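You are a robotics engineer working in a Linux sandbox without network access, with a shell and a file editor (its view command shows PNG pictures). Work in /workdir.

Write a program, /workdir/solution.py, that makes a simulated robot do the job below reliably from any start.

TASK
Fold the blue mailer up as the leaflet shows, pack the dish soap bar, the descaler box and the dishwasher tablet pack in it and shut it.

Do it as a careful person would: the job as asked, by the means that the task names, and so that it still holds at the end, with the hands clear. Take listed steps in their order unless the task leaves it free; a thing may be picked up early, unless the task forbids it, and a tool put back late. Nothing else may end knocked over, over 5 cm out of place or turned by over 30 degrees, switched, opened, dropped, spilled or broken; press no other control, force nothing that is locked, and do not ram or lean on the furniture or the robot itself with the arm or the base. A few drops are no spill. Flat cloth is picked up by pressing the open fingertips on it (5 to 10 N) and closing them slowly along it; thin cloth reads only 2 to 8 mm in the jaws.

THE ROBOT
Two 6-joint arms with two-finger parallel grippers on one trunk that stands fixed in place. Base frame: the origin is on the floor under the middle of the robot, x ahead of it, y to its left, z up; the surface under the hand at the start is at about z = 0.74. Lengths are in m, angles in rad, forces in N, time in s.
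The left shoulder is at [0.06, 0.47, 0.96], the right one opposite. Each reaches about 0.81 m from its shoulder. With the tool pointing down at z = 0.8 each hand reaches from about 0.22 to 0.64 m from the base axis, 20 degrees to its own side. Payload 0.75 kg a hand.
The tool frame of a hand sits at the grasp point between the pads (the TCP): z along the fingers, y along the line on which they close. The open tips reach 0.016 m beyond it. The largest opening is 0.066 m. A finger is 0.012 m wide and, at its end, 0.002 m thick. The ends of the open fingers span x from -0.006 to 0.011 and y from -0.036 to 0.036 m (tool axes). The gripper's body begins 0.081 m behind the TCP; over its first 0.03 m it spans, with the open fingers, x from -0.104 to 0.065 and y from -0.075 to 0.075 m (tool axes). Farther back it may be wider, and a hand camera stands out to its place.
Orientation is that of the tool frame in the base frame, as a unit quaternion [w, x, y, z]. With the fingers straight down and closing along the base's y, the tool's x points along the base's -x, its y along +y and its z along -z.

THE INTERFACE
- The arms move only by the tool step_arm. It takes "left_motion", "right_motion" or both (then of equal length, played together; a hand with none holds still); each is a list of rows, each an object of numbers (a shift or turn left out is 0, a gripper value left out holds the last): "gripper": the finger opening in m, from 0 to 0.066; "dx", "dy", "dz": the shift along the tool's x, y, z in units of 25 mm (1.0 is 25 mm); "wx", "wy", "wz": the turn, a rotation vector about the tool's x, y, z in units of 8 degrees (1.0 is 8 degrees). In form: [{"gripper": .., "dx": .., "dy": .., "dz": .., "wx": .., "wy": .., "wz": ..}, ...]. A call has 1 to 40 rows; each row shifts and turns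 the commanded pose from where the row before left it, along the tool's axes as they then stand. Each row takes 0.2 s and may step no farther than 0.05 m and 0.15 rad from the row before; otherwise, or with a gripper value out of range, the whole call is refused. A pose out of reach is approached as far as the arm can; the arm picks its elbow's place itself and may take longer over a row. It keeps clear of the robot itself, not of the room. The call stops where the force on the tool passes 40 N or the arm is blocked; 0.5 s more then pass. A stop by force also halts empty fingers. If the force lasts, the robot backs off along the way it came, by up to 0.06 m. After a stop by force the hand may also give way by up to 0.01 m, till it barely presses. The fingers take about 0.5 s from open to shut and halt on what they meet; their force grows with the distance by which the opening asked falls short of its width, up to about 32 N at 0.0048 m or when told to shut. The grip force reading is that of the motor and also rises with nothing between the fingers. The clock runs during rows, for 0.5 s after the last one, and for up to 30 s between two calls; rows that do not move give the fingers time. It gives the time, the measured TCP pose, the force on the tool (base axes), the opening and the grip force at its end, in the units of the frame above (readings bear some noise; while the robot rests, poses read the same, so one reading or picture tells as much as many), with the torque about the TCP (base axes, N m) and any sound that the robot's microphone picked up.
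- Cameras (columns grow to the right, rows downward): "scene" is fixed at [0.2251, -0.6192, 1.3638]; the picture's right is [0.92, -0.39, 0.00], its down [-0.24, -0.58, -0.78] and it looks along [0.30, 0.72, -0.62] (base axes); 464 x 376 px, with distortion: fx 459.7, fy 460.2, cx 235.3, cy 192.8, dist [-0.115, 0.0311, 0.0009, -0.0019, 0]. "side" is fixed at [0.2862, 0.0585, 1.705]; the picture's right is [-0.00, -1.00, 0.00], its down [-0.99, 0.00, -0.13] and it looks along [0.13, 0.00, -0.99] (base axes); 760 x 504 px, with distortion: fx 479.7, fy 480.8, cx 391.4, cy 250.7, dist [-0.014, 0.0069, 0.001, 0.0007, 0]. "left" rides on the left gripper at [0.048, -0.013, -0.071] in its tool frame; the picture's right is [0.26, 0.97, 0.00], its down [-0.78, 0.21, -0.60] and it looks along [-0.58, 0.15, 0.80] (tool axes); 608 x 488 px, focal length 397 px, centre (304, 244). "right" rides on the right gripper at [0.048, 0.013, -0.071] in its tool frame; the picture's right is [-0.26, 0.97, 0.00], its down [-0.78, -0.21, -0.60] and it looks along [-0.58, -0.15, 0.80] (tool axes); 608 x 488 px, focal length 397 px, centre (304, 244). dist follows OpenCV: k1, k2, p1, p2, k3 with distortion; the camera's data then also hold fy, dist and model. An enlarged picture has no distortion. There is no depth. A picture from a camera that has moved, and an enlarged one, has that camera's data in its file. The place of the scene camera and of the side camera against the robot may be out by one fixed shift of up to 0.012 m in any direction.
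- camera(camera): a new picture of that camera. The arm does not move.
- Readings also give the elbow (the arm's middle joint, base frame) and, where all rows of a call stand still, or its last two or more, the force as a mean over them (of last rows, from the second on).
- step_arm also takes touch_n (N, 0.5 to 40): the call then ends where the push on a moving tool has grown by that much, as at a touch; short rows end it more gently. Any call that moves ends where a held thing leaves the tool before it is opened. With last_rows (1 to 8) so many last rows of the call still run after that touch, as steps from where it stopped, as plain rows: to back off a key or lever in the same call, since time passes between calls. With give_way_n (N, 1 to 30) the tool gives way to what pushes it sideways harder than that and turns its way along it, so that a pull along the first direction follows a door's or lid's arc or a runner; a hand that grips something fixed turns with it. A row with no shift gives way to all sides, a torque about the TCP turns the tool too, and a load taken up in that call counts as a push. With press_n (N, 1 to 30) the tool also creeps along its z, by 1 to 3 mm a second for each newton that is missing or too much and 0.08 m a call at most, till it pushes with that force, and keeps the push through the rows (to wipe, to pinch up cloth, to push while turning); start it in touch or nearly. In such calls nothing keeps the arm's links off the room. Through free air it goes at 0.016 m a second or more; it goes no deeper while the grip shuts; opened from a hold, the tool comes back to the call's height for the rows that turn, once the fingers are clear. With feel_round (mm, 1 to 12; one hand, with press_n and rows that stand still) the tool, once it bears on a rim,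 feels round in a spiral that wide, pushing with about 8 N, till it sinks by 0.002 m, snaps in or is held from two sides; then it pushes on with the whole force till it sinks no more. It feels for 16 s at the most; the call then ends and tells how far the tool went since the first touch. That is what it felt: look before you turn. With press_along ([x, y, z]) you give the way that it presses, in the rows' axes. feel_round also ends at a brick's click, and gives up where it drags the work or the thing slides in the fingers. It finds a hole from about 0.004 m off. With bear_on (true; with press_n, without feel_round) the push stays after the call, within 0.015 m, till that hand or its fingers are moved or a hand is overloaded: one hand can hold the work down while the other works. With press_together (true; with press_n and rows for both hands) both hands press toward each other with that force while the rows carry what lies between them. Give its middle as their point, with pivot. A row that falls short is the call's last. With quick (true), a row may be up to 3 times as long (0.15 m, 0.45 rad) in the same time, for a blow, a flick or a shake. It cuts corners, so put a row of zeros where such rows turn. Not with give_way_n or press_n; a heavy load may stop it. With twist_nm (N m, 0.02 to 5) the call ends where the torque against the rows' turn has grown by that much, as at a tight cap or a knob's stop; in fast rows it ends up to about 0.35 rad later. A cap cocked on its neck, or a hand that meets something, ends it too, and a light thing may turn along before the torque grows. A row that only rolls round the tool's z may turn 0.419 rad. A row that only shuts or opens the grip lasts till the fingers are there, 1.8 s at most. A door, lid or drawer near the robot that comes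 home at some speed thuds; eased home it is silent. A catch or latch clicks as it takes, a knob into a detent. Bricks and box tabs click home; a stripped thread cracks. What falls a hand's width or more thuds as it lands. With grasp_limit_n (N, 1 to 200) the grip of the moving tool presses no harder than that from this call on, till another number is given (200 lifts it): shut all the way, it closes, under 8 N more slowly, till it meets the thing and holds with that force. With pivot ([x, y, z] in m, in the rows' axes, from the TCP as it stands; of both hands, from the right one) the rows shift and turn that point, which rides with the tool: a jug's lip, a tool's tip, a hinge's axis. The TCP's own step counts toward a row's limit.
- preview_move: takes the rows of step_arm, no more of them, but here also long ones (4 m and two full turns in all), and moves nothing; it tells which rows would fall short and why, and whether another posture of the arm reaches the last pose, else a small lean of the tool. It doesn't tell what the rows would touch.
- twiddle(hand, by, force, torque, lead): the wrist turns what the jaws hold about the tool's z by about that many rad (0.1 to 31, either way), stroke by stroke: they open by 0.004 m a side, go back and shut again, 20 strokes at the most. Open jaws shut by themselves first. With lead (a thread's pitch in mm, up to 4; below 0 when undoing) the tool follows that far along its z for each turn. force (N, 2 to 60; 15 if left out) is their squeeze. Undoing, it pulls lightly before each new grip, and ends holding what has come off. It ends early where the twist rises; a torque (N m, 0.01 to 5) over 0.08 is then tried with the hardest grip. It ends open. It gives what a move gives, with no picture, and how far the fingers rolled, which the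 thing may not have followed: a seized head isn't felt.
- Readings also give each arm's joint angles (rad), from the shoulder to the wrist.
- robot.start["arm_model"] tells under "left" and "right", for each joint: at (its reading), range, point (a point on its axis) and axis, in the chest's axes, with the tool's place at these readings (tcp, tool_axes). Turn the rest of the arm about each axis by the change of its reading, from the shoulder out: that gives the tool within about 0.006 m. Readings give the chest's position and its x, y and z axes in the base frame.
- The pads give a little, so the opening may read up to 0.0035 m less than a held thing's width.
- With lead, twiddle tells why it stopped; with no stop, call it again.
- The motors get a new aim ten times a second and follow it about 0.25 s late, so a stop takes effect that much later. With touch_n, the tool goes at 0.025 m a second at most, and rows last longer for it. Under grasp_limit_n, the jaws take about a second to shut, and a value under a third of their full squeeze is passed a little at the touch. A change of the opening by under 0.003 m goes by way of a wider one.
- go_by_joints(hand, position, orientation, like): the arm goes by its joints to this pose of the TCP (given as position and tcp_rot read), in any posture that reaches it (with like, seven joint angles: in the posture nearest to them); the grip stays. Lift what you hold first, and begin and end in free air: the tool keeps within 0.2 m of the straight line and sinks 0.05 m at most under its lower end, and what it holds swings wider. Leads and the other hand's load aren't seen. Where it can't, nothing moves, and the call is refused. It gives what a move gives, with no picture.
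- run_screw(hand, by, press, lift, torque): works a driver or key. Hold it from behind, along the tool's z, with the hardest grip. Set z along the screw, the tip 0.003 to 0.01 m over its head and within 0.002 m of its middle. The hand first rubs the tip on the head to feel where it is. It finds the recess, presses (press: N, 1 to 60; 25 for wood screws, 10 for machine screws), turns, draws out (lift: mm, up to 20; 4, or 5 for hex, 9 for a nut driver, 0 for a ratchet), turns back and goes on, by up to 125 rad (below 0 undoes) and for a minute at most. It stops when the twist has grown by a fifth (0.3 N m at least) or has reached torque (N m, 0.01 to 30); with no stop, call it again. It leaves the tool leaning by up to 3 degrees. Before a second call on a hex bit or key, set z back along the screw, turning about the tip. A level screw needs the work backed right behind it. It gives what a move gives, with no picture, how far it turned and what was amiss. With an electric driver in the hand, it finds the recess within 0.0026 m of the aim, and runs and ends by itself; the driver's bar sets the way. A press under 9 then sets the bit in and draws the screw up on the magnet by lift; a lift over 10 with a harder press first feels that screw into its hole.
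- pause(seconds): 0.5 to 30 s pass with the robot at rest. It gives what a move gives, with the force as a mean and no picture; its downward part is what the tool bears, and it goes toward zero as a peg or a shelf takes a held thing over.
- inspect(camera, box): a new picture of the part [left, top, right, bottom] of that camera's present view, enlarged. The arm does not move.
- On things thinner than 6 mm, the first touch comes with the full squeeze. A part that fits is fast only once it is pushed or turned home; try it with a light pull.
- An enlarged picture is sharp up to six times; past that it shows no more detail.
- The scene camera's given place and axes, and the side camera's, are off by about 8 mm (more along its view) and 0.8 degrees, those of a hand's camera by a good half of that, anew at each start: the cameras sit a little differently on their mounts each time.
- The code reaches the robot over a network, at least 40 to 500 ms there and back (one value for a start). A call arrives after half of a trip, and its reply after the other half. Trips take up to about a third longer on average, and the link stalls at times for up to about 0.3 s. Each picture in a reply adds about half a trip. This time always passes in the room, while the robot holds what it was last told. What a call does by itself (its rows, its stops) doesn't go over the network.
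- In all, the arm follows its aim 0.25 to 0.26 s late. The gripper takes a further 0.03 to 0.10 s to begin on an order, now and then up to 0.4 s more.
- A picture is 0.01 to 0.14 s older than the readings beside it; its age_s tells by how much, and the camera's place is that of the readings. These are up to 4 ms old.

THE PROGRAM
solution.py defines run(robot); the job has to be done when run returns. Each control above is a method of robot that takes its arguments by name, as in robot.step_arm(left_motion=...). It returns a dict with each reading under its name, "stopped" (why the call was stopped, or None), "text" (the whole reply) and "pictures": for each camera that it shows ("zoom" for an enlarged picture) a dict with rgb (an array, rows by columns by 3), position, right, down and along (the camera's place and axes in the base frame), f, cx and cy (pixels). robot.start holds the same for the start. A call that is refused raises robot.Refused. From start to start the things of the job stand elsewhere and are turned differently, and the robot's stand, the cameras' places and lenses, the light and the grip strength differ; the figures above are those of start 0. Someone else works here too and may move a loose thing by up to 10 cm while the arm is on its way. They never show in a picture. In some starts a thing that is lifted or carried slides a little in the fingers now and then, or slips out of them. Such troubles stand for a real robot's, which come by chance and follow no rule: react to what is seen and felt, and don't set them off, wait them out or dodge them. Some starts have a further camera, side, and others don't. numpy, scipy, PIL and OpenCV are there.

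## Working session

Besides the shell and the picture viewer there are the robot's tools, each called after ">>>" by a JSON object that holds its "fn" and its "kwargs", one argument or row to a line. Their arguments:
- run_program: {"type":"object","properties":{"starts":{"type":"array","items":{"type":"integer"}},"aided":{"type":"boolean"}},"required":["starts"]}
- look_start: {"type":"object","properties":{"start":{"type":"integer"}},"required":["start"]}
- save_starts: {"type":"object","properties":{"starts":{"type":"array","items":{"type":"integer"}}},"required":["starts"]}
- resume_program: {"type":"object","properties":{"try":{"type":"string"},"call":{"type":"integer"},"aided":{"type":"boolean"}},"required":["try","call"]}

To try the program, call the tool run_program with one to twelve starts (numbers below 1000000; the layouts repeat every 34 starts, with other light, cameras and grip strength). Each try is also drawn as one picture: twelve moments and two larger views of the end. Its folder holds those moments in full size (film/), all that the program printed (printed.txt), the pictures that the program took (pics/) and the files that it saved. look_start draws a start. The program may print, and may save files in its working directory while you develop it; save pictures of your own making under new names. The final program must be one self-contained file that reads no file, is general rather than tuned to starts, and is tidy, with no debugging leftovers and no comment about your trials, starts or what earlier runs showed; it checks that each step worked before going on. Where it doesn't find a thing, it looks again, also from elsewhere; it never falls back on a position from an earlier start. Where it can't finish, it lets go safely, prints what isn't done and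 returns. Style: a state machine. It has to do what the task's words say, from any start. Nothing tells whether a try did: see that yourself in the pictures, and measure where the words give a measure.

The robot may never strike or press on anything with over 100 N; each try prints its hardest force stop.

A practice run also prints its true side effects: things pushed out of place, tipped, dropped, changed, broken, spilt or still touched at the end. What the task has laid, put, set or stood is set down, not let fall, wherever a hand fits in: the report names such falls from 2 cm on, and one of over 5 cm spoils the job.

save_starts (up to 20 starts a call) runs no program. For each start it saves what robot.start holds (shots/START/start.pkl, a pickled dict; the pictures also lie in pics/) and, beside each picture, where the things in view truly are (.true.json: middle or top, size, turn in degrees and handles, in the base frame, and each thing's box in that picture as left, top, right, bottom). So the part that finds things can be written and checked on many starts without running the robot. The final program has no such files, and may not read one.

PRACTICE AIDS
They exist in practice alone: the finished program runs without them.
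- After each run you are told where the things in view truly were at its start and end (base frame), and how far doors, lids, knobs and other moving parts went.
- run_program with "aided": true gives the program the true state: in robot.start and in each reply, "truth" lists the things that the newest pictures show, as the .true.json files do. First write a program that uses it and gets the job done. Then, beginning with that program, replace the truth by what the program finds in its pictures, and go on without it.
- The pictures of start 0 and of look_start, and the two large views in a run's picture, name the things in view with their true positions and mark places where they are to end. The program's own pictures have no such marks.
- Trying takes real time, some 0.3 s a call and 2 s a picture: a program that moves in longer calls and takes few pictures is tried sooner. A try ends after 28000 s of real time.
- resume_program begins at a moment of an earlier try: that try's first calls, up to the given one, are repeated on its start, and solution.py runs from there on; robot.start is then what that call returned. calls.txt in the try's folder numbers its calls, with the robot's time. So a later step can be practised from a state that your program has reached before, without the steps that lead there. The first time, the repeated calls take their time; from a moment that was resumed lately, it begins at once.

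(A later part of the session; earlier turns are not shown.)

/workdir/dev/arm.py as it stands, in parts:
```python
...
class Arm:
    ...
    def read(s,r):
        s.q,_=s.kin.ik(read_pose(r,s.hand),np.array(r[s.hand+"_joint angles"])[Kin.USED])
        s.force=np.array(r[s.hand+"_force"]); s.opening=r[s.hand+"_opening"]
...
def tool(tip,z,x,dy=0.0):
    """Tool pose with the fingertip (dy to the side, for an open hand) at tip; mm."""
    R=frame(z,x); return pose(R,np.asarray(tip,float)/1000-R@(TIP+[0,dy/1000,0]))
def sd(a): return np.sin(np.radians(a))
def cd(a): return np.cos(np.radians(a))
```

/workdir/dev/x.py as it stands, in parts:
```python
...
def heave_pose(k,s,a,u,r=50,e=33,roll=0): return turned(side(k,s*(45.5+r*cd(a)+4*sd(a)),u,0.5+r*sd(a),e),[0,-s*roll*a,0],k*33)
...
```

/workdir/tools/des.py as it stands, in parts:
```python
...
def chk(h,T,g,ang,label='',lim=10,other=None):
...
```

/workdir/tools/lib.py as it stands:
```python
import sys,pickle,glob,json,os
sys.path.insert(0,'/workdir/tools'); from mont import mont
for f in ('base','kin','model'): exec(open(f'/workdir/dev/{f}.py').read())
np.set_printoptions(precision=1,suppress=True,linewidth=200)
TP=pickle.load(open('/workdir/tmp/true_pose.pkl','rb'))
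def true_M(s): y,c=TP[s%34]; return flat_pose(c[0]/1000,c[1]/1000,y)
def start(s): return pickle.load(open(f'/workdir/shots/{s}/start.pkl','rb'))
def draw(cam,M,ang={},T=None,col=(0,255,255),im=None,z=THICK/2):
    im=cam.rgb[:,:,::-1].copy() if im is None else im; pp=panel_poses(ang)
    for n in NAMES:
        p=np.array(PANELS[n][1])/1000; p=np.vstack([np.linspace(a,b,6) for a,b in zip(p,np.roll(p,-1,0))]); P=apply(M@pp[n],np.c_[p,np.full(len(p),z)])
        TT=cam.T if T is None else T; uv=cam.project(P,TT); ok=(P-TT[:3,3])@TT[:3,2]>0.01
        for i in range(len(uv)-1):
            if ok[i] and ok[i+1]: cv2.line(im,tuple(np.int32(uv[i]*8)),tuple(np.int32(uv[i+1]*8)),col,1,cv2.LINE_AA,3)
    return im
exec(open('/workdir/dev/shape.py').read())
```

```bash
cd /workdir; cat dev/e13.py dev/e14.py dev/e12.py dev/model.py dev/shape.py; cat tools/mk.py tools/dry.py tools/des.py tools/show.py tmp/t.py
```

```text
def front1(b):
    sw1(b,-1,side(-1,-72,135,60,33),66); hold3(b,1,hC(1,12,5,28),19); rehome(b); pry(b,-1,-72,79.9,41,name="right front ear"); wedge(b,-1,-1,50,79.9,121,80,3)
def front2(b):
    hold3(b,1,hC(1,150,10,30),16); rehome(b); push_front(b,-1,45,138)
    if not DRY and angle(b,"front wall")<70: raise RuntimeError("front")
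def back1(b):
    go1(b,-1,side(-1,-60,170,110,60)); unload(b,1); up(b,1,110); rehome(b)
    sw1(b,1,front_pinch(1,79,r=85,u=70),40); go1(b,1,front_pinch(1,79)); b.settle("left",n=1); go1(b,1,[front_pinch(1,79)]*2,g=0); go1(b,1,front_pinch(1,79),load=[0,0,-8]); look(b,"pinched",1,g=0); print(b.arm["left"].opening)
def ear(b):
    ear_sweep(b,-1,-1,79)
def fork(b):
    sw1(b,-1,jaw(-1,240,80,33,66,0),66); go1(b,1,front_pinch(1,79,dz=30),load=[0,0,0]); go1(b,-1,[jaw(-1,240,7,33,66,0),jaw(-1,199,7,33,66,0)]); look(b,"fork",-1)
    go1(b,1,front_pinch(1,79),load=[0,0,0]);  go1(b,1,front_pinch(1,79),load=[0,0,-10]); look(b,"down",-1)
def r1(b): flap1(b,-1)
def r2(b): flap2(b,-1)
def r3(b): flap3(b,-1)
STEPS=[front1,front2,back1,ear,fork,r1,r2,r3]
def r3(b):
    k=-1; look(b,"start",k)
    try: flap3(b,k)
    except RuntimeError:
        print([l for l in b.r["text"].split("\n") if "sound" in l or "click" in l], b.r.keys())
        look(b,"stop",k); go1(b,k,[inv(b.W)@b.arm["right"].aim]*2,g=0); print(b.arm["right"].opening); look(b,"shut",k); go1(b,k,[inv(b.W)@b.arm["right"].aim]*2,g=45); look(b,"open",k); up(b,k,90)
def r4(b):
    look(b,"free",cam="scene")
    go1(b,-1,jaw(-1,115,110,90,10,1),g=30); go1(b,-1,jaw(-1,75,110,90,10,1)); go1(b,-1,jaw(-1,75,25,90,10,1)); go1(b,-1,[jaw(-1,75,25,90,10,1)]*2,g=0,load=[0,0,-8]); look(b,"R holds")
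    for a in (90,100,60):
        go1(b,1,front_pinch(1,a),load=[0,0,0],g=0); look(b,"to %d"%a); go1(b,1,[front_pinch(1,a)]*2,g=45); look(b,"let go"); go1(b,1,front_pinch(1,78))
    up(b,1,100); go1(b,-1,[jaw(-1,75,25,90,10,1)]*2,g=30,load=[0,0,0]); up(b,-1,100); look(b,"end",cam="scene",half=110); look(b,"end",half=110)
STEPS[-1]=r3; STEPS.append(r4)
def r3(b):
    k=-1; x=0; u0,z0=over(120)
    go1(b,k,[jaw(k,u0+(60-u0)*s,z0+(28-z0)*s,90,66-40*s,1,x) for s in np.linspace(0,1,7)[1:]],g=(66,26)); look(b,"g26",k,g=-26)
    go1(b,k,[jaw(k,60+13*s,28-8*s,90,26-13*s,1,x) for s in np.linspace(0,1,5)[1:]],g=(26,13)); look(b,"g13",k,g=-13); b.pic("right")
    go1(b,k,[jaw(k,75,19,90,10,1,x)]*2,g=0,grasp_limit_n=10); look(b,"shut",k,g=-10); print(b.arm["right"].opening,b.r["right_gripper_force"])
    for z,f in ((15,8),(11,16),(8,22)):
        go1(b,k,[jaw(k,75,z,90,10,1,x)]*2,load=[0,0,-f]); print(b.arm["right"].opening,b.r["text"][:60],b.r["text"][-120:]); look(b,"push",k,g=-10)
    go1(b,k,[jaw(k,75,12,90,10,1,x)]*2,load=[0,0,0],g=20); look(b,"open",k); go1(b,k,[jaw(k,75,12,90,10,1,x)]*2,g=45,grasp_limit_n=200); look(b,"open",k); up(b,k,90)
def r4(b):
    look(b,"free",cam="scene",half=110); look(b,"free",half=110); b.pic("right")
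STEPS[-2:]=[r3,r4]
def r3(b):
    k=-1; x=0; u0,z0=over(120)
    go1(b,k,[jaw(k,u0+(60-u0)*s,z0+(28-z0)*s,90,66-40*s,1,x) for s in np.linspace(0,1,7)[1:]],g=(66,26))
    go1(b,k,[jaw(k,60+13*s,28-8*s,90,26-13*s,1,x) for s in np.linspace(0,1,5)[1:]],g=(26,13))
    go1(b,k,[jaw(k,75,19,90,10,1,x)]*2,g=0,grasp_limit_n=10)
    go1(b,k,[jaw(k,75,15,90,10,1,x)]*2,load=[0,0,-8]); look(b,"push",k,g=-10)
    go1(b,k,[jaw(k,75,16,90,10,1,x)]*2,g=0,load=[0,0,-15],grasp_limit_n=200)
def r4(b):
    for a in (90,100):
        go1(b,1,[front_pinch(1,a)]*2,load=[3 if a>80 else -3,0,-3],g=0); look(b,"to %d"%a); go1(b,1,[front_pinch(1,78)]*2,g=45,load=[0,0,0]); look(b,"let go")
    up(b,1,100); go1(b,-1,[jaw(-1,75,25,90,10,1)]*2,g=30,load=[0,0,0]); up(b,-1,100); look(b,"end",cam="scene",half=110); look(b,"end",half=110); b.pic("right"); b.pic("left")
STEPS[-2:]=[r3,r4]
def front1(b):
    sw1(b,-1,side(-1,-72,135,60,33),66); hold3(b,1,hC(1,12,5,28),19); rehome(b); pry(b,-1,-72,79.9,41,name="right front ear"); wedge(b,-1,-1,50,79.9,121,80,3)
def pinch(b):
    unload(b,1); up(b,1,70); rehome(b); dx=lambda x:pose(np.eye(3),[x/1000,0,0])
    sw1(b,1,dx(-12)@front_pinch(1,85,r=85,u=85),66); go1(b,1,dx(-12)@front_pinch(1,85,r=16,u=45)); b.settle("left",n=1); look(b,"wide",1)
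    go1(b,1,[dx(-12*(1-s))@front_pinch(1,85,r=16,u=45) for s in np.linspace(0,1,7)[1:]],g=(66,0)); look(b,"pinched",1,g=0); go1(b,1,front_pinch(1,88,r=14,u=45),load=[0,0,-10]); look(b,"pressed",1,g=0); rehome(b)
def ear(b):
    ear_sweep(b,-1,-1,86)
def fork(b):
    sw1(b,-1,jaw(-1,240,80,33,66,0),66); go1(b,1,front_pinch(1,80,r=14,u=45,dz=45),load=[0,0,0]); go1(b,-1,[jaw(-1,240,7,33,66,0,-10),jaw(-1,199,7,33,66,0,-10)]); look(b,"fork",-1)
    go1(b,1,front_pinch(1,88,r=14,u=45),load=[0,0,0]);  go1(b,1,front_pinch(1,88,r=14,u=45),load=[0,0,-10]); look(b,"down",-1); rehome(b)
def r1(b): flap1(b,-1)
def r2(b): flap2(b,-1); flap3(b,-1)
def r4(b):
    go1(b,1,[front_pinch(1,90,r=14,u=45)]*2,load=[5,0,-3],g=0); look(b,"to 90"); go1(b,1,[front_pinch(1,88,r=14,u=45)]*2,g=66,load=[0,0,0]); look(b,"let go")
    up(b,1,100); go1(b,-1,[jaw(-1,75,25,90,10,1)]*2,g=50,load=[0,0,0]); up(b,-1,100); look(b,"end",cam="scene",half=110); b.take(b.robot.pause(seconds=10)); look(b,"end",half=110)
STEPS=[front1,pinch,ear,fork,r1,r2,r4]
def test(b):
    k=-1; h="right"; a=b.arm[h]; sw1(b,-1,side(-1,72,135,60,33),66); a.trim*=0
    for x in (72,-72):
      for rep in range(2):
        go1(b,k,[side(k,x,126,32,33),side(k,x,140,28,33),side(k,x,134,22,33)]); E=[err(b,h)]; Q=[a.q-a.qd]
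        for u in (131,128,125,122,119,113,107,95,83):
            go1(b,k,side(k,x,u,22,33),step=0.004); E.append(err(b,h)); Q.append(a.q-a.qd)
        print(x,*np.array(E).T,sep="\n")
        if rep==0: print(np.round(np.degrees(Q).T*10).astype(int),a.side)
STEPS=[test]
THICK=0.0028
def mirrored(pts): return pts+[(x,-y) for x,y in pts[::-1]]
def panel_table():
    """name: parent, outline and a point and the axis of its crease, in mm on the flat blank (x to the lid, y to the left)."""
    t={"base":(None,mirrored([(-45.55,83.3),(45.55,83.3)]),(0,0),(1,0)),
       "front":("base",mirrored([(-97,2),(-101,8.5),(-107.8,11.3),(-107.8,79.9),(-45.55,79.9)]),(-45.55,0),(0,1)),
       "back":("base",mirrored([(45.55,79.9),(108.4,79.9)]),(45.55,0),(0,-1)),
       "lid":("back",mirrored([(108.4,72.3),(196,72.3)]),(108.4,0),(0,-1)),
       "tuck":("lid",mirrored([(196,67.2),(230,67.2),(239,65.5),(246.3,60.6),(251,53.5),(252.7,45)]),(196,0),(0,-1))}
    ear=[(49,79.9),(49,116.6),(53.2,121),(90.3,121),(104.9,96),(106,79.9)]
    for n,k in (("left",1),("right",-1)):
        for name,parent,pts,y in (
            ("outer","base",[(-45.5,83.3),(-46.7,89.5),(-46.7,146.3),(46.7,146.3),(46.7,89.5),(45.5,83.3)],83.3),
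            ("top",n+" outer",[(-42.4,146.3),(-42.3,153.15),(42.3,153.15),(42.4,146.3)],146.3),
            ("inner",n+" top",[(-42.3,153.15),(-39.2,213.9),(39.2,213.9),(42.3,153.15)],153.15),
            ("back ear","back",ear,79.9),("front ear","front",[(-x,y) for x,y in ear[::-1]],79.9),
            ("wing","lid",[(111.7,72.3),(112.8,81),(117.2,92.8),(124.9,104),(136.5,116.2),(148.5,125.6),(170.2,125.6),(189.6,72.3)],72.3)):
            t[n+" "+name]=(parent,[(a,k*b) for a,b in pts[::k]],(0,k*y),(k,0))
    return t
PANELS=panel_table(); NAMES=list(PANELS); HINGES=NAMES[1:]
def panel_poses(angles):
    """Pose of each panel (flat-blank coordinates to mailer frame, whose origin is in the base's mid plane); angles in degrees."""
    out={"base":np.eye(4)}
    for n in HINGES:
        parent,_,c,a=PANELS[n]; c=np.array([*c,0])/1000; R=rotv(np.array([*a,0])*np.radians(angles.get(n,0)))
        out[n]=out[parent]@pose(R,c-R@c)
    return out
def apply(T,P): return np.asarray(P)@T[:3,:3].T+T[:3,3]
def rim_samples(step=0.003):
    """Points on the cut edges: panel, place and outward normal."""
    polys={n:np.float32(PANELS[n][1]) for n in NAMES}; out=[]
    for n,p in polys.items():
        for a,b in zip(p,np.roll(p,-1,0)):
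            L=np.linalg.norm(b-a); d=(b-a)/L; nrm=np.array([-d[1],d[0]]); k=max(1,int(L/1000/step))
            for u in (np.arange(k)+0.5)/k:
                q=a+u*(b-a); o=q+0.8*nrm
                if not any(cv2.pointPolygonTest(v,tuple(map(float,o)),False)>=0 for v in polys.values()) and not (abs(q[0])<12 and abs(q[1])>213):
                    out.append((NAMES.index(n),*q/1000,*nrm))
    for k in (1,-1):
        for x in np.arange(-9,10,3.0):
            out+=[(0,x/1000,k*0.074,0,k),(0,x/1000,k*0.0794,0,-k)]
        out+=[(0,e*0.011,k*0.0767,-e,0) for e in (1,-1)]
    return np.array(out)
RIM=rim_samples()
class Cam:
    def __init__(s,pic):
        s.rgb=pic["rgb"]; s.T=pose(Rot.from_matrix(np.stack([pic["right"],pic["down"],pic["along"]],1)).as_matrix(),pic["position"])
        s.f=np.array([pic["f"],pic.get("fy",pic["f"])]); s.c=np.array([pic["cx"],pic["cy"]])-0.5; s.dist=pic.get("dist")
    def project(s,P,T=None):
        T=s.T if T is None else T; Q=(np.asarray(P)-T[:3,3])@T[:3,:3]; z=np.maximum(Q[...,2:],1e-3); n=Q[...,:2]/z
        if s.dist is not None:
            k1,k2,p1,p2,k3=s.dist; x,y=n[...,0],n[...,1]; r=np.minimum(x*x+y*y,1.2); g=1+r*(k1+r*(k2+r*k3))
            n=np.stack([x*g+2*p1*x*y+p2*(r+2*x*x),y*g+p1*(r+2*y*y)+2*p2*x*y],-1)
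        return n*s.f+s.c
def sample(img,uv):
    uv=np.float32(uv); sh=uv.shape[:-1]; uv=uv.reshape(sh[0],-1,2)
    return cv2.remap(img,uv[...,0],uv[...,1],cv2.INTER_LINEAR,borderValue=0).reshape(*sh,*img.shape[2:])
def nudge(T,d): return pose(rotv(d[3:])@T[:3,:3],T[:3,3]+d[:3])
def fit_flat(cam,M,T=None,reaches=(40,25,12,6,4,3,3),keep=None):
    """Camera pose from the outline of the flat blank at M."""
    T=cam.T if T is None else T; T0=T; im=cam.rgb.astype("f4"); blue=cv2.GaussianBlur(im[...,2]-0.6*im[...,0],(0,0),0.7)
    isblue=cv2.GaussianBlur(((im[...,2]-im[...,0])>0.2*im[...,2]+8).astype("f4"),(0,0),0.7); warm=cv2.GaussianBlur((im[...,0]-im[...,2]>12).astype("f4"),(0,0),0.7)
    rim=RIM if keep is None else RIM[np.isin(RIM[:,0],[NAMES.index(n) for n in keep])]
    P=apply(M,np.c_[rim[:,1:3],np.full(len(rim),THICK/2)]); N=np.c_[rim[:,3:5],np.zeros(len(rim))]@M[:3,:3].T; D=np.cross(N,M[:3,2])
    h,w=blue.shape
    for reach in reaches:
        uv=cam.project(P,T); t=cam.project(P+1e-4*D,T)-uv; n=np.c_[-t[:,1],t[:,0]]; n/=np.linalg.norm(n,axis=1)[:,None]+1e-12
        n*=np.sign(((cam.project(P+1e-4*N,T)-uv)*n).sum(1))[:,None]
        ks=np.arange(-reach-2,reach+2.1,0.5); G=uv[:,None]+ks[None,:,None]*n[:,None]
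        pr=sample(blue,G); g=pr[:,:-4]-pr[:,4:]; C=G[:,2:-2]
        ok=(sample(isblue,C-2.5*n[:,None])>0.5)&(np.maximum(sample(warm,C+3*n[:,None]),sample(warm,C+6*n[:,None]))>0.5)
        sc=np.where(ok,g,0)*(1-0.5*np.abs(ks[2:-2])/(reach+1)); i=np.clip(sc.argmax(1),1,g.shape[1]-2); j=np.arange(len(i))
        a,b,c=g[j,i-1],g[j,i],g[j,i+1]; off=ks[2:-2][i]+0.5*np.clip(0.5*(a-c)/np.minimum(a-2*b+c,-1e-3),-1,1)
        use=(sc.max(1)>10)&(uv[:,0]>3)&(uv[:,0]<w-4)&(uv[:,1]>3)&(uv[:,1]<h-4)
        if use.sum()<15: return T0,0,9
        E=(uv+off[:,None]*n)[use]; Pu=P[use]; nu=n[use]
        for _ in range(4):
            f=lambda A:((cam.project(Pu,A)-E)*nu).sum(1)
            r=f(T); J=np.stack([(f(nudge(T,1e-5*e))-r)/1e-5 for e in np.eye(6)],1); sg=max(reach/5,0.6); W=1/(1+(r/sg)**2)/sg**2
            Pr=np.diag(1/np.r_[[0.01]*3,[0.06]*3]**2); d0=np.r_[T[:3,3]-T0[:3,3],logr(T[:3,:3]@T0[:3,:3].T)]
            T=nudge(T,-np.linalg.solve(J.T@(J*W[:,None])+Pr,J.T@(W*r)+Pr@d0))
    return T,int((np.abs(r)<1).sum()),float(np.median(np.abs(r)))
def flat_pose(x,y,yaw): return pose(rotv([0,0,yaw]),[x,y,0.74+THICK/2])
def block(x,y,z,step=8):
    g=[np.linspace(a,b,int(abs(b-a)/step)+2) for a,b in (x,y,z)]; P=np.stack(np.meshgrid(*g,indexing="ij"),-1); m=np.ones(P.shape[:3],bool); m[1:-1,1:-1,1:-1]=False
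    return P[m]
def finger_points():
    out=[]
    for z in np.r_[16,13,10,np.arange(6,-82,-5.0)]:
        x0=np.interp(z,[-81,-66,-58,16],[-22,-29,-28,-1.5]); x1=np.interp(z,[-81,-62,-52,-36,16],[16,27,27,17,8.5])
        y0=np.interp(z,[-81,16],[6,0]); y1=np.interp(z,[-81,-42,16],[27,24,1.8])
        out+=[(x,y,z) for x in np.linspace(x0,x1,5) for y in (y0,y1)]
    return np.array(out)
FINGER=finger_points()
TRUNK=np.vstack([block((-25,15),(-75,75),(-110,-81)),block((15,30),(-45,45),(-110,-81)),block((-104,-55),(-22,22),(-145,-83)),block((-55,-25),(-18,18),(-135,-105)),block((-32,28),(-30,30),(-230,-110),12)])
def hand_points(hand,opening):
    """Points on the gripper's surface, in the tool frame."""
    f=FINGER+[0,500*opening,0]; y=13 if hand=="right" else -13
    return np.vstack([f,f*[1,-1,1],TRUNK,block((42,65),(y-12,y+12),(-90,-65))])/1000
"""mk.py dev/eN.py [run mark [first_step]]"""
import sys,pickle,numpy as np,glob
TP=pickle.load(open('/workdir/tmp/true_pose.pkl','rb')); st=pickle.load(open('/workdir/shots/22/start.pkl','rb'))
cams={k:{**v,'rgb':np.zeros((v['rgb'].shape[0]//8,v['rgb'].shape[1]//8,0),'u1')} for k,v in st['pictures'].items()}
src=''.join(open(f'/workdir/dev/{f}.py').read() for f in ('base','kin','model','arm','x'))
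src+=f"YAW22={TP[22][0]}; C22={[float(v) for v in TP[22][1]/1000]}; CAMS={pickle.dumps(cams)!r}\nSTART0={pickle.dumps({k:v for k,v in st.items() if k!='pictures'})!r}\n"+open(sys.argv[1]).read()
if len(sys.argv)>2:
    d=glob.glob(f'/workdir/runs/{int(sys.argv[2]):03d}*')[0]; s=pickle.load(open(d+'/marks.pkl','rb'))[sys.argv[3]]
    src+=f"STATE={s!r}\nFIRST=[f.__name__ for f in STEPS].index({sys.argv[-1]!r})\n"; print('resume',d.split('/')[-1],'call',pickle.loads(s)[0])
else: src+="STATE=None; FIRST=0\n"
open('/workdir/solution.py','w').write(src)
import sys,pickle,numpy as np,io,contextlib,os
os.chdir('/workdir/tmp')
exec(open('/workdir/solution.py').read()); exec(open('/workdir/dev/shape.py').read()); from scipy.spatial import cKDTree
TR={h:[] for h in HANDS}; ARMS={}; _o=Arm.order
def order(s,q): TR[s.hand].append(q); ARMS[s.hand]=s; return _o(s,q)
Arm.order=order
class Mock:
    class Refused(Exception): pass
    def __init__(s,n):
        s.start=pickle.load(open(f'/workdir/shots/{n}/start.pkl','rb')); s.r=dict(s.start); s.K={h:Kin(s.start,h) for h in HANDS}
        s.T={h:read_pose(s.r,h) for h in HANDS}; s.t=0; s.n=0; s.last=None
    def step_arm(s,**kw):
        s.n+=1; s.t+=0.6+0.2*max(len(v) for k,v in kw.items() if k.endswith('motion'))
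        tr={h:[s.T[h]] for h in HANDS}
        for h in HANDS:
            for row in kw.get(h+'_motion',[]):
                d=np.array([row.get(k,0) for k in ('dx','dy','dz')])*0.025; w=np.array([row.get(k,0) for k in ('wx','wy','wz')])*np.radians(8)
                assert np.linalg.norm(d)<=0.05 and np.linalg.norm(w)<=0.15,(s.n,h,d,w)
                q=TR[h].pop(0); s.T[h]=ARMS[h].at(q); T=s.K[h].fk(q)
                if abs(q[4])<0.2: print('  near singular',s.n,h,np.degrees(q).round(),file=sys.stderr)
                tr[h].append(s.T[h])
                if 'gripper' in row: s.r[h+'_opening']=row['gripper']
                x,y,z,w=Rot.from_matrix(T[:3,:3]).as_quat(); s.r[h+'_position']=T[:3,3].copy(); s.r[h+'_tcp_rot']=[w,x,y,z]; s.r[h+'_joint angles']=np.insert(q,2,0)
        gap=9;plate=9;low=9
        for i in range(1,max(map(len,tr.values()))):
            P=[apply(tr[h][min(i,len(tr[h])-1)],hand_points(h,s.r[h+'_opening'])) for h in HANDS]; A=np.vstack(P)
            gap=min(gap,cKDTree(P[0]).query(P[1],distance_upper_bound=0.05)[0].min()); plate=min(plate,np.maximum(A[:,0]-0.175,A[:,2]-0.83).min()); low=min(low,A[:,2].min()-0.74)
        if gap<0.015 or plate<0.012 or low<-0.003:
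            import traceback; print('  call',s.n,[f.name+':%d'%f.lineno for f in traceback.extract_stack()[2:4]],'gap %.0f plate %.0f low %.0f'%(gap*1e3,plate*1e3,low*1e3),file=sys.stderr)
        return dict(s.r)
    def go_by_joints(s,hand,position,orientation,like=None): return s.step_arm(**{hand+'_motion':[{}]})
    def pause(s,seconds): s.t+=seconds; return dict(s.r)
    def camera(s,camera): return {'pictures':s.start['pictures']}
    def inspect(s,camera,box): return {'pictures':{'zoom':s.start['pictures'][camera]}}
m=Mock(int(sys.argv[1]) if len(sys.argv)>1 else 22); DRY=True
if globals().get('STATE'):
    for h,a in pickle.loads(STATE)[2].items():
        m.T[h]=m.K[h].fk(a['qd']+a['off']); T=m.K[h].fk(a['qd']); x,y,z,w=Rot.from_matrix(T[:3,:3]).as_quat()
        m.r.update({h+'_opening':a['opening'],h+'_position':T[:3,3],h+'_tcp_rot':[w,x,y,z],h+'_joint angles':np.insert(a['qd'],2,0)})
o=io.StringIO()
with contextlib.redirect_stdout(o): run(m)
print(*[l for l in o.getvalue().split('\n') if l.startswith('ERR')])
print('dry ok',m.n,'calls',round(m.t),'s')
exec(open('/workdir/tools/lib.py').read()); exec(open('/workdir/dev/arm.py').read()); exec(open('/workdir/tools/geo.py').read())
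ST=start(22); ARM={h:Arm(ST,h) for h in HANDS}; W=pose(np.eye(3),[0.365,0,0.74]); MID=pose(np.eye(3),[0,0,0.0014])
def fine(h,g):
    P=hand_points(h,g); return P
def signed(P,ang):
    """per panel: (gap mm, index of the nearest hand point); a negative gap means the hand has points on both sides"""
    pp=panel_poses(ang); out={}
    for n in NAMES:
        Q=apply(inv(MID@pp[n]),P)*1000; poly=np.array(PANELS[n][1]); a=poly; b=np.roll(poly,-1,0); d=b-a
        t=np.clip(((Q[:,None,:2]-a)*d).sum(2)/(d*d).sum(1),0,1); e=np.linalg.norm(Q[:,None,:2]-a-t[...,None]*d,axis=2).min(1)
        ins=(((a[:,1]>Q[:,1:2])!=(b[:,1]>Q[:,1:2]))&(Q[:,:1]<a[:,0]+(Q[:,1:2]-a[:,1])*d[:,0]/np.where(d[:,1]==0,1e-9,d[:,1]))).sum(1)%2==1
        e0=e.copy(); e[ins]=0; g=np.hypot(e,np.maximum(np.abs(Q[:,2])-1.4,0)); i=g.argmin(); gap=g[i]
        near=ins&(np.abs(Q[:,2])<5)
        if near.any() and Q[near,2].min()<0<Q[near,2].max(): i=np.flatnonzero(near)[e0[near].argmax()]; gap=-e0[i]
        out[n]=(gap,i)
    return out
def chk(h,T,g,ang,label='',lim=10,other=None):
    L=hand_points(h,g); P=apply(T,L); o=[]
    for n,(gap,i) in signed(P,ang).items():
        if gap<lim: o.append('%s %.0f@(%d,%d,%d)'%(n.replace('left ','L').replace('right ','R'),gap,*L[i]*1000))
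    try: q=np.degrees(best_joints(ARM[h],W@T)).round().astype(int); qs=str(q[3:])
    except RuntimeError as e: qs='UNREACH '+str(e)[-40:]
    A=apply(W,P); far=L[:,2]<-0.03; pl=np.maximum(A[:,0]-0.175,A[:,2]-0.83).min()*1000
    s=' oth %.0f'%(cKDTree(P).query(apply(other[1],hand_points(other[0],other[2])))[0].min()*1000) if other else ''
    print(label,h[0],qs,'tab %.0f'%(P[far,2].min()*1000),'plate %.0f'%pl if pl<40 else '','xmax %.0f'%(P[:,0].max()*1000),s,'|','; '.join(o))
def azel(az,e): return [cd(e)*cd(az),cd(e)*sd(az),-sd(e)]
def pic(items,out='/workdir/tmp/a.png',**k): cv2.imwrite(out,np.vstack([views(np.eye(4),a,hs,**k) for a,hs in items]))
import sys,pickle,glob,os
sys.path.insert(0,'/workdir/tools'); from mont import mont
d=sorted(glob.glob('/workdir/runs/*'),key=os.path.getmtime)[-1]
W=int(sys.argv[1]) if len(sys.argv)>1 else 4
L=[l for l in pickle.load(open(d+'/log.pkl','rb')) if 'pic' in l]
if len(sys.argv)>2: L=eval('L['+sys.argv[2]+']')
w=min(1600//W,600)
mont([l['pic']['rgb'][:,:,::-1] for l in L],'/workdir/tmp/a.png',W,(w,int(w*0.81)),[l['label'] for l in L]); print(d,len(L))
exec(open('/workdir/tools/des.py').read())
s=open('/workdir/dev/x.py').read(); exec(s[s.index('HAND={1'):])
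H=hD(1,0,15,18,28)(2.8)
for fr in (0,79): chk('left',H,0,{'back':88,'front':fr},'holdD f%d'%fr)
for roll in (0.4,0.6):
  for a in (30,60,88): chk('right',heave_pose(-1,1,a,74,roll=roll),0.066,{'back':a,'right back ear':25},'heave %d r%.1f'%(a,roll),other=('left',H,0))
P=front_pinch(1,85,r=14,u=45)
for fl in (1,-1):
  for f in (-15,30,90,150): chk('right',ear_pose(-1,1,48+8*cd(f),f,42,36,flip=fl),0,{'back':48+8*cd(f),'right back ear':max(f,15),'front':82,'right front ear':82},'RB ear %d fl%d'%(f,fl),other=('left',P,0))
A={'back':48,'front':82,'right front ear':89,'right back ear':89,'right outer':90,'right top':82,'right inner':98}
for fl in (1,-1):
  R=jawflip(-1,75,20,90,10,1,flip=fl); chk('right',R,0.01,A,'R hold fl%d'%fl)
  for s_,a,rw in ((-1,82,22),(1,45,36)):
    for f in (-15,150): chk('left',ear_pose(1,s_,a,f,42,rw,flip=-s_),0,{**A,'left %s ear'%('back' if s_>0 else 'front'):max(f,0)},'  L ear s%d %d'%(s_,f),other=('right',R,0.01))
  chk('left',jawflip(1,*inner(120,54),90,66,1,flip=fl),0.066,{**A,'left outer':90,'left top':90,'left inner':30},'  L o120',other=('right',R,0.01))
  chk('left',jawflip(1,*inner(75,54),80,66,1,flip=fl),0.066,{**A,'left outer':90,'left top':60,'left inner':15},'  L o75',other=('right',R,0.01))
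```

View /workdir/start0/pics/000_scene.png

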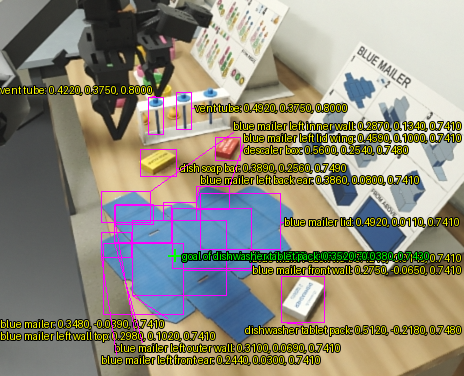

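```bash
cd /workdir; cat > tmp/t.py <<'E'
exec(open('/workdir/tools/des.py').read())
s=open('/workdir/dev/x.py').read(); exec(s[s.index('HAND={1'):])
def hE(x,u,tx,ty,az): return lambda z:tool([x,u,z],[sd(tx),-sd(ty),-np.sqrt(1-sd(tx)**2-sd(ty)**2)],[cd(az),sd(az),0])
for az in (90,-90,45,-45,0,135,-135):
  for tx,ty in ((18,0),(18,10),(22,0),(12,15)):
    H=hE(5,10,tx,ty,az)(2.8); chk('left',H,0,{'back':88},'az%d %d %d'%(az,tx,ty),other=('right',heave_pose(-1,1,88,74,roll=0.4),0.066))
E
python3 tmp/t.py
```

```text
az90 18 0 l [-20  51 -16] tab 44  xmax 46  oth 1 | base 0@(-1,0,16); lid 2@(-25,75,-81)
az90 18 10 l [-18  35 -18] tab 41  xmax 47  oth 2 | base 0@(6,0,16); lid 1@(15,75,-81)
az90 22 0 l [-26  49 -10] tab 41  xmax 38  oth 2 | base 0@(-1,0,16)
az90 12 15 l [ -4  32 -32] tab 42  xmax 59  oth 2 | base -45@(9,-4,10); lid -41@(-5,67,-81); tuck 7@(-25,75,-110)
az-90 18 0 l [-21  50 164] tab 44  xmax 46  oth 3 | base 0@(-1,0,16); lid 2@(-25,-75,-81)
az-90 18 10 l [-19  34 162] tab 39  xmax 48  oth 11 | base 0@(-1,0,16); lid 0@(-25,-75,-81)
az-90 22 0 l [-27  48 170] tab 41  xmax 38  oth 8 | base 0@(-1,0,16)
az-90 12 15 l [ -3  31 147] tab 40  xmax 60  oth 12 | base -45@(-3,4,10); lid -42@(8,-67,-81); Lwing 3@(-25,-75,-110)
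az45 18 0 l [-21  51 -59] tab 41  xmax 34  oth 1 | base -46@(-2,0,13)
az45 18 10 l [-19  35 -60] tab 40  xmax 33  oth 9 | base 0@(-1,0,16)
az45 22 0 l [-26  49 -53] tab 38  xmax 27  oth 1 | base -45@(-2,0,13)
az45 12 15 l [ -4  32 -75] tab 43  xmax 43  oth 14 | base 0@(6,0,16); lid 5@(15,75,-81)
az-45 18 0 l [ -21   50 -152] tab 41  xmax 38  oth 4 | base -46@(-2,0,13)
az-45 18 10 l [ -19   34 -152] tab 40  xmax 37  oth 19 | base -46@(0,2,13)
az-45 22 0 l [ -27   48 -147] tab 38  xmax 30  oth 3 | base -45@(-2,0,13)
az-45 12 15 l [  -4   31 -165] tab 42  xmax 47  oth 29 | base -45@(-2,0,13); lid 0@(65,-25,-65); Lwing 2@(15,-75,-81)
az0 18 0 l [ -21   51 -105] tab 43  xmax 38  oth 7 | base -45@(-1,0,16); lid 9@(65,-25,-65)
az0 18 10 l [ -19   34 -104] tab 39  xmax 38  oth 14 | base -45@(-1,0,16); lid 9@(65,-25,-65)
az0 22 0 l [ -27   49 -100] tab 41 plate 35 xmax 32  oth 12 | base -45@(-1,0,16)
az0 12 15 l [  -4   31 -118] tab 40  xmax 48  oth 17 | base -45@(-1,0,16); lid 0@(65,-25,-65); Lwing 9@(65,-25,-90)
az135 18 0 l [-20  52  27] tab 43  xmax 60  oth 1 | base -45@(6,-2,13); lid -32@(-83,22,-83); tuck 0@(-104,22,-114); Rwing 6@(-104,0,-83)
az135 18 10 l [-18  35  27] tab 43  xmax 59  oth 3 | base -45@(6,-2,13); lid -25@(-83,22,-83); tuck -18@(-104,22,-121); Lwing 10@(-18,75,-81)
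az135 22 0 l [-26  49  32] tab 40  xmax 51  oth 1 | base -45@(6,-2,13); lid -24@(-97,22,-83); tuck 8@(-104,22,-106)
az135 12 15 l [-3 32 14] tab 45  xmax 73  oth 17 | base -45@(8,-1,16); lid -33@(-69,22,-83); tuck -28@(-97,22,-137); Lwing -10@(-11,75,-95)
az-135 18 0 l [-21  51 120] tab 43  xmax 60  oth 2 | base -45@(6,2,13); lid -34@(-25,-75,-81); tuck 4@(-97,-22,-114); Lwing -16@(-104,0,-83)
az-135 18 10 l [-18  35 119] tab 41  xmax 62  oth 16 | base 0@(-1,1,16); lid 3@(-83,-22,-83); Lwing -23@(-97,-7,-83)
az-135 22 0 l [-26  48 127] tab 40  xmax 51  oth 2 | base -45@(6,2,13); lid 2@(-104,-22,-83); Lwing -7@(-104,-14,-83)
az-135 12 15 l [ -3  32 103] tab 42  xmax 76  oth 23 | base 0@(-1,0,16); lid -39@(-25,-59,-81); tuck 6@(-25,-75,-110); Lwing -19@(-83,-7,-83)
```

```bash
cd /workdir; cat dev/e9.py dev/e10.py dev/e11.py; for r in 024 025 026 027 028 029; do echo == $r; cut -c1-220 runs/${r}_start22/printed.txt | head -20; done
```

```text
def hold(b):
    sw1(b,-1,side(-1,-72,135,60,45),66); hold2(b,1,0,45,30,18)
def ear(b):
    k=-1;x=-72; pry(b,k,x,79.9,41); arc=lambda a,r=32,d=2:side(k,x,79.9+r*cd(a)+d*sd(a),1.4+r*sd(a)-d*cd(a),45,0)
    go1(b,k,side(k,x,135,5,45)); go1(b,k,side(k,x,135,3,45,0),g=0)
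    go1(b,k,[arc(a,35) for a in (6,)]+[arc(a) for a in range(10,176,15)],step=0.01); look(b,"175",k,g=0)
    go1(b,k,[arc(a) for a in range(160,60,-15)],step=0.015); look(b,"off",k,g=0)
    go1(b,k,[arc(a,22,3) for a in range(85,181,15)]+[arc(180,22,3)],step=0.01); go1(b,k,arc(180,22,3),load=[0,0,-12]); b.take(b.robot.pause(seconds=4)); look(b,"pressed",k,g=0)
    go1(b,k,[arc(a) for a in range(160,60,-15)],step=0.015,load=[0,0,0]); look(b,"off",k,g=0)
def rev(b):
    k=-1;x=-72; arc=lambda a,r=30,d=-3:side(k,x,79.9+r*cd(a)+d*sd(a),1.4+r*sd(a)-d*cd(a),75,0)
    go1(b,k,[side(k,x,110,60,60,0),side(k,x,70,60,75,0),arc(110)])
    for lo in (50,5):
        go1(b,k,[arc(a) for a in np.linspace(100,lo,7)],step=0.01); look(b,f"rev{lo}",k,g=0)
        go1(b,k,[arc(a) for a in np.linspace(lo,110,6)],step=0.015); look(b,"off",k,g=0)
    go1(b,k,[side(k,x,70,70,75,0),side(k,x,140,70,45),side(k,72,140,50,45)],g=66)
def back(b):
    release(b,"left",up=70); grab(b,{"left":holdB(0,28)},18,0.066)
    pry(b,-1,72,79.9,41); wedge(b,-1,1,45,79.9,121,100,4)
STEPS=[ready,drag,park,hold,ear,rev,back]
def creep(b):
    k=-1;x=-72; arc=lambda a,r=32,d=2:side(k,x,79.9+r*cd(a)+d*sd(a),1.4+r*sd(a)-d*cd(a),40,0)
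    go1(b,k,[side(k,86,160,40,45),side(k,x,150,30,45,0)],g=0); go1(b,k,[side(k,x,125,8,42,0),arc(20)])
    for t in (0.5,5,15,30):
        go1(b,k,[arc(a) for a in range(30,101,10)],step=0.015); b.take(b.robot.pause(seconds=t)); look(b,f"hold{t}",k,g=0)
        go1(b,k,[arc(a) for a in range(90,25,-15)],step=0.015); look(b,"off",k,g=0)
    b.take(b.robot.pause(seconds=10)); look(b,"later",k,g=0)
def bk(a,u,r=52,off=0,e=33):
    d=2+5*sd(a)+off
    return side(-1,45.5+r*cd(a)+d*sd(a),u,1.4+r*sd(a)-d*cd(a),e,0)
def back2(b):
    go1(b,-1,[side(-1,-72,150,30,40,0),side(-1,140,160,40,30,0),bk(20,140,113,e=25),bk(20,78,113,e=25)]); look(b,"under",g=0)
    U=lambda a:np.interp(a,[50,100],[78,66])
    for t in (0.5,20):
        go1(b,-1,[bk(a,U(a),113,e=25) for a in range(30,101,10)],load=[-1.5,0,0]); b.take(b.robot.pause(seconds=t)); look(b,f"hold{t}",g=0)
        go1(b,-1,[bk(a,U(a),113,e=25) for a in range(90,29,-10)],load=[0,0,0],step=0.03); look(b,"off",g=0)
STEPS=[creep,back2]
def front1(b):
    sw1(b,-1,side(-1,-72,135,60,33),66); hold3(b,1,hC(1,12,5,28),19); pry(b,-1,-72,79.9,41); wedge(b,-1,-1,50,79.9,121,80,3)
def front2(b):
    hold3(b,1,hC(1,150,10,30),16); rehome(b); push_front(b,-1,45,138)
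def back1(b):
    go1(b,-1,side(-1,-60,170,110,60)); go1(b,-1,side(-1,72,150,40,33)); hold3(b,1,hC(1,4,5,28),19,50); rehome(b); pry(b,-1,72,79.9,41); wedge(b,-1,1,50,79.9,121,60,3)
def back2(b):
    hold3(b,1,hC(1,0,175,28),6); shift(b,1,hC(1,0,175,28),0.378,0.0,-8,20); rehome(b); roll_back(b,-1,angle(b,"back wall") or 30,146)
STEPS=[front1,front2,back1,back2]
== 024
pried L 3 6 6 / -1 -1 20 R -72 -115 15 / 0 -6 -2 | M[0 1 1] y-1 t0 Rfront ear=22
  push [-71.5 119.4   0.5] [ -1.4 -12.5  10.1] top [-72.2 115.2  15.4] [ 0.2 -6.4 -1.8] probe [-69.  118.7   0.4] [ -5.7 -11.4  11.5]
pried L 3 6 6 / -0 -2 21 R -83 -107 15 / -0 -0 -4 | M[-1  2  1] y-1 t0 Rfront ear=31 front=2
  push [-77.4 114.5   0.5] [-1.2 -3.   0.5] top [-82.9 106.9  15.3] [-0.2 -0.2 -3.6] probe [-68.  118.8   0.3] [ -4.6 -11.9  11.7]
pried L 3 6 6 / 0 -2 22 R -87 -104 16 / 1 -1 -3 | M[-1  2  1] y-1 t0 Rfront ear=33 front=2
  push [-81.  113.2   0.5] [-2.4 -1.2  1.4] top [-87.1 104.4  15.7] [ 0.8 -0.7 -2.9] probe [-67.9 117.7   0.5] [ -1.9 -11.6  11.3]
STOP stopped in row 6 (right hand): the force on the tool passed its limit at 40 N (the readings are from after the stop); the commanded pose is now the measured one
ERR stopped
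marks {'front1': 19}
== 025
pried L -0 4 6 / -0 -2 21 R -71 -116 17 / 1 -5 -2 | M[0 0 1] y-1 t0 Rfront ear=24
  push [-70.3 120.1   0.4] [ -0.9 -11.3   9.2] top [-70.7 116.   17.2] [ 0.6 -4.8 -1.5] probe [-72.6 113.1   0.9] [-1.8 -2.4  2.1]
wedged L -0 4 6 / -1 -2 22 R -95 -75 0 / -2 -13 9 | M[0 0 1] y-1 t0 Rfront ear=28 front=6
heaved L -0 5 6 / -0 -1 21 R -68 -78 39 / -3 -2 -6 | M[0 1 1] y-1 t0 Rfront ear=29 front=69
off L -0 5 6 / -1 -2 21 R -93 -144 15 / 1 2 -2 | M[0 1 1] y-1 t0 Rfront ear=14 front=36
home [0.361, 0.026, 0.741] -91.0
STOP stopped in row 3 (right hand): the force on the tool passed its limit at 40 N (the readings are from after the stop); the commanded pose is now the measured one
ERR stopped
marks {'front1': 19, 'front2': 45}
== 026
home [0.361, 0.025, 0.741] -91.0
mid L 60 13 5 / 2 -5 21 R -51 -73 46 / -5 -4 -2 | M[0 0 1] y-1 t0 Rfront ear=17 front=94
peak L 66 22 5 / 2 1 25 R -3 -62 35 / -15 -14 20 | Lfront ear=-13 M[8 6 1] y4 t0 Rfront ear=-6 front=141
off L 66 21 5 / 2 -1 25 R -66 -147 49 / 2 3 -3 | M[8 6 1] y4 t0 Rfront ear=4 front=82
home [0.369, 0.031, 0.741] -86.0
pried L 12 6 5 / -1 -0 24 R 75 -121 16 / 0 -5 -3 | M[-2 -4  1] y4 t0 Rback ear=22 Rfront ear=4 front=82
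  push [ 75.4 124.2   0.9] [-0.7 -9.7  2.9] top [ 75.5 121.4  15.7] [ 0.3 -5.4 -2.8] probe [ 72.9 111.2   3.6] [-3.4 -3.1  2.8]
wedged L 12 6 5 / -1 -0 23 R 80 -53 4 / -4 -4 2 | M[-2 -4  1] y5 t0 Rback ear=4 Rfront ear=4 front=82
heaved L 12 6 5 / -2 -0 24 R 71 -62 42 / 4 2 -2 | M[-2 -4  1] y5 t0 Rback ear=4 Rfront ear=4 front=82
off L 12 6 5 / -1 1 24 R 98 -147 12 / 3 3 -2 | M[-2 -4  1] y5 t0 Rback ear=4 Rfront ear=4 front=82
home [0.367, 0.027, 0.741] -85.0
mid L 0 175 5 / -3 2 26 R 57 -59 105 / 4 3 -2 | M[ 1 -2  2] y5 t0 Rback ear=4 Rfront ear=4
peak L 0 175 5 / -1 1 25 R -49 -63 49 / 2 -0 1 | M[ 0 -2  2] y4 t0 Rback ear=4 Rfront ear=3 front=75
off L 0 175 5 / -2 2 25 R 91 -150 105 / 4 2 -2 | M[ 0 -2  2] y4 t0 Rback ear=4
marks {'front2': 45, 'back1': 64, 'back2': 94, 'end': 113}
== 027
home [0.362, 0.024, 0.741] -90.0
mid L 66 13 6 / 2 -3 23 R -51 -74 47 / -6 -6 -0 | M[0 0 3] y-1 t2 Rfront ear=22 back=2 front=94
peak L 76 24 5 / 1 3 26 R -3 -62 34 / -12 -13 19 | Lfront ear=-10 M[11  9  1] y4 t0 Rfront ear=-4 front=140
off L 76 24 6 / 1 2 27 R -67 -147 49 / 2 1 -3 | M[11  9  1] y4 t0 Rfront ear=7 front=81
home [0.37, 0.027, 0.741] -86.0
pried L 4 2 5 / -1 1 22 R 75 -117 16 / 0 -4 -2 | M[0 0 1] y5 t0 Rback ear=21 Rfront ear=7 front=81
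  push [ 74.8 120.1   0.6] [ -2.5 -11.9   6.8] top [ 74.7 117.   15.7] [ 0.3 -4.2 -2.1] probe [ 72.9 112.4   1.7] [-2.7 -2.4  0.8]
wedged L 5 2 5 / -1 1 24 R 97 -73 1 / -3 -11 3 | M[0 1 1] y5 t0 Rback ear=27 Rfront ear=7 back=7 front=81
heaved L 5 2 6 / -2 0 23 R 78 -72 33 / 6 2 -7 | M[1 1 2] y6 t1 Rback ear=25 Rfront ear=6 back=57 front=81
off L 5 2 5 / -0 -0 23 R 97 -143 12 / 4 3 -3 | M[1 1 1] y6 t0 Rback ear=12 Rfront ear=6 back=27 front=81
home [0.367, 0.027, 0.742] -85.0
mid L 5 174 5 / -0 -0 22 R 69 -69 108 / 7 2 -2 | Linner=6 Louter=3 Ltop=6 M[-7  5 38] y4 t16 Rback ear=22 back=60
peak L 3 176 5 / -2 4 26 R -26 -85 48 / 6 -11 3 | Linner=4 Louter=3 Ltop=5 M[-51   4  29] y-10 t12 Rback ear=55 back=31
off L 7 176 5 / 0 -0 21 R 91 -149 107 / 4 1 -2 | M[-4 -1  2] y3 t0 Rback ear=30
marks {'front2': 45, 'back1': 64, 'back2': 93, 'end': 112}
== 028
pried L 2 4 6 / 4 -3 24 R 70 -116 17 / 4 -3 -3 | M[0 1 1] y-1 t0 Rback ear=23
  push [ 70.2 119.4   0.8] [ -2.  -11.1   6.1] top [ 69.9 116.1  17.2] [ 3.5 -3.4 -2.7] probe [ 70.8 112.4   1. ] [-3.1 -2.2  0.8]
wedged L 3 5 6 / 3 -1 25 R 96 -77 1 / -6 -13 5 | M[0 2 1] y0 t0 Rback ear=30 back=3 lid=-3
heaved L 1 5 6 / 3 -2 25 R 79 -78 30 / 6 -1 -9 | M[-2  1  2] y-1 t0 Rback ear=27 back=47
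off L 1 5 6 / 4 -3 25 R 96 -144 10 / 2 2 -3 | M[-1  2  1] y0 t0 Rback ear=13 back=21
mid L 1 7 6 / 3 -0 27 R 58 -62 119 / 2 2 -3 | M[2 4 1] y5 t0 Rback ear=13 Rwing=38 back=17
peak L 1 7 6 / 2 -0 27 R 12 -61 116 / 3 2 -2 | M[2 4 1] y5 t0 Rback ear=13 Rwing=38 back=17
off L 1 7 6 / 2 0 26 R 146 -148 76 / 3 1 -3 | M[1 4 1] y5 t0 Rback ear=13 Rwing=38 back=17
home [0.366, 0.026, 0.741] -86.0
pried L 4 10 3 / 2 1 23 R -72 -118 14 / 0 -6 -2 | M[0 0 1] y4 t0 Rback ear=13 Rfront ear=20 back=17
  push [-71.5 120.5   0.5] [ -2.  -11.5   8.7] top [-71.6 117.8  14. ] [ 0.4 -5.5 -2.1] probe [-72.  120.4   0.3] [ -5.1 -11.3   8.8]
pried L 4 10 3 / 1 1 24 R -80 -107 18 / 0 0 -5 | M[0 0 1] y4 t0 Rback ear=13 Rfront ear=33 back=17 front=2
  push [-76.7 114.8   0.3] [-0.8 -2.2  2.2] top [-80.1 107.   17.8] [ 0.4  0.  -5.4] probe [-72.1 112.6   2.4] [-0.8 -2.7  1.7]
wedged L 4 10 3 / 2 2 23 R -96 -74 1 / -1 -10 2 | M[0 0 1] y4 t0 Rback ear=13 Rfront ear=28 back=17 front=7
heaved L 4 10 3 / 2 1 23 R -74 -77 37 / -2 -1 -6 | M[0 1 1] y4 t0 Rback ear=13 Rfront ear=29 back=17 front=62
off L 4 10 3 / 2 1 24 R -94 -143 13 / 2 2 -2 | M[0 1 1] y4 t0 Rback ear=13 Rfront ear=14 back=17 front=32
mid L 4 11 3 / 2 1 23 R -49 -73 48 / -7 -6 -1 | M[0 1 1] y4 t0 Rback ear=13 Rfront ear=21 back=17 front=95
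peak L 9 14 4 / 3 1 24 R -39 -72 48 / -10 -12 5 | M[5 4 1] y7 t0 Rback ear=13 Rfront ear=27 back=17 front=95
off L 8 14 4 / 2 1 24 R -89 -147 30 / 1 2 -3 | M[5 5 1] y7 t0 Rback ear=13 Rfront ear=14 back=17 front=54
home [0.371, 0.029, 0.741] -83.0
== 029
pried L 14 5 6 / -0 -4 20 R -72 -115 18 / 1 -4 -3 | M[0 1 1] y-1 t0 Rfront ear=24
  push [-70.8 119.4   0.4] [-0.1 -9.1  7.4] top [-72.1 114.9  17.9] [ 0.6 -3.5 -2.6] probe [-73.5 113.3   1.6] [-1.  -2.9  1.6]
wedged L 14 5 6 / -0 -3 21 R -96 -75 0 / -3 -11 9 | M[0 1 1] y-1 t0 Rfront ear=28 front=6
heaved L 14 6 6 / 1 -3 20 R -54 -78 45 / -5 -3 -3 | M[0 2 1] y-1 t0 Rfront ear=22 front=88
off L 15 6 6 / 0 -2 21 R -91 -144 22 / 2 2 -2 | M[0 2 1] y-1 t0 Rfront ear=14 front=48
home [0.362, 0.027, 0.742] -91.0
mid L 146 3 6 / 1 -4 19 R -39 -4 56 / -5 -5 1 | M[0 0 5] y-1 t4 Rfront ear=13 back=3 front=102
peak L 146 3 6 / 1 -5 19 R -13 -1 38 / -7 -6 3 | Lfront ear=-4 M[0 0 3] y-1 t2 Rfront ear=-4 back=2 front=138
off L 146 3 6 / 1 -4 19 R -79 0 114 / -0 0 -2 | M[0 0 2] y-1 t0 Rfront ear=3 front=79
home [0.362, 0.027, 0.741] -91.0
pried L 5 5 5 / 0 -5 19 R 63 -107 18 / -0 -0 -2 | M[0 1 1] y0 t0 Rfront ear=3 front=79
  push [ 72.3 120.3   0.7] [ 0.1 -6.1  3.4] top [ 62.6 106.7  18.2] [-0.3 -0.2 -1.7] probe [ 72.3 118.5   0.8] [-6.7 -8.9  4.7]
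pried L 5 6 6 / 0 -2 20 R 71 -115 15 / 1 -4 -1 | M[0 2 1] y0 t0 Rback ear=19 Rfront ear=4 front=79
  push [ 71.  118.7   0.5] [ -2.  -11.3   9.7] top [ 70.6 115.3  14.6] [ 0.8 -4.5 -1.4] probe [ 72.8 117.5   0.8] [-6.  -8.3  7.1]
wedged L 8 9 5 / -0 -0 22 R 94 -72 1 / -5 -12 6 | M[3 6 1] y3 t0 Rback ear=28 Rfront ear=4 front=79
heaved L 7 9 6 / -1 -0 22 R 64 -66 45 / 3 2 -2 | M[2 6 1] y3 t0 Rback ear=44 Rfront ear=4 front=79
off L 7 9 6 / -1 1 21 R 96 -147 14 / 3 2 -2 | M[2 6 1] y3 t0 Rback ear=33 Rfront ear=4 front=79
home [0.367, 0.009, 0.742] -97.0
ERR right cannot reach [ 0.6 -0.2  0.8] [  9.  72.  73. 103.  80. 125.]
marks {'front1': 19, 'front2': 45, 'back1': 65, 'back2': 104}
```

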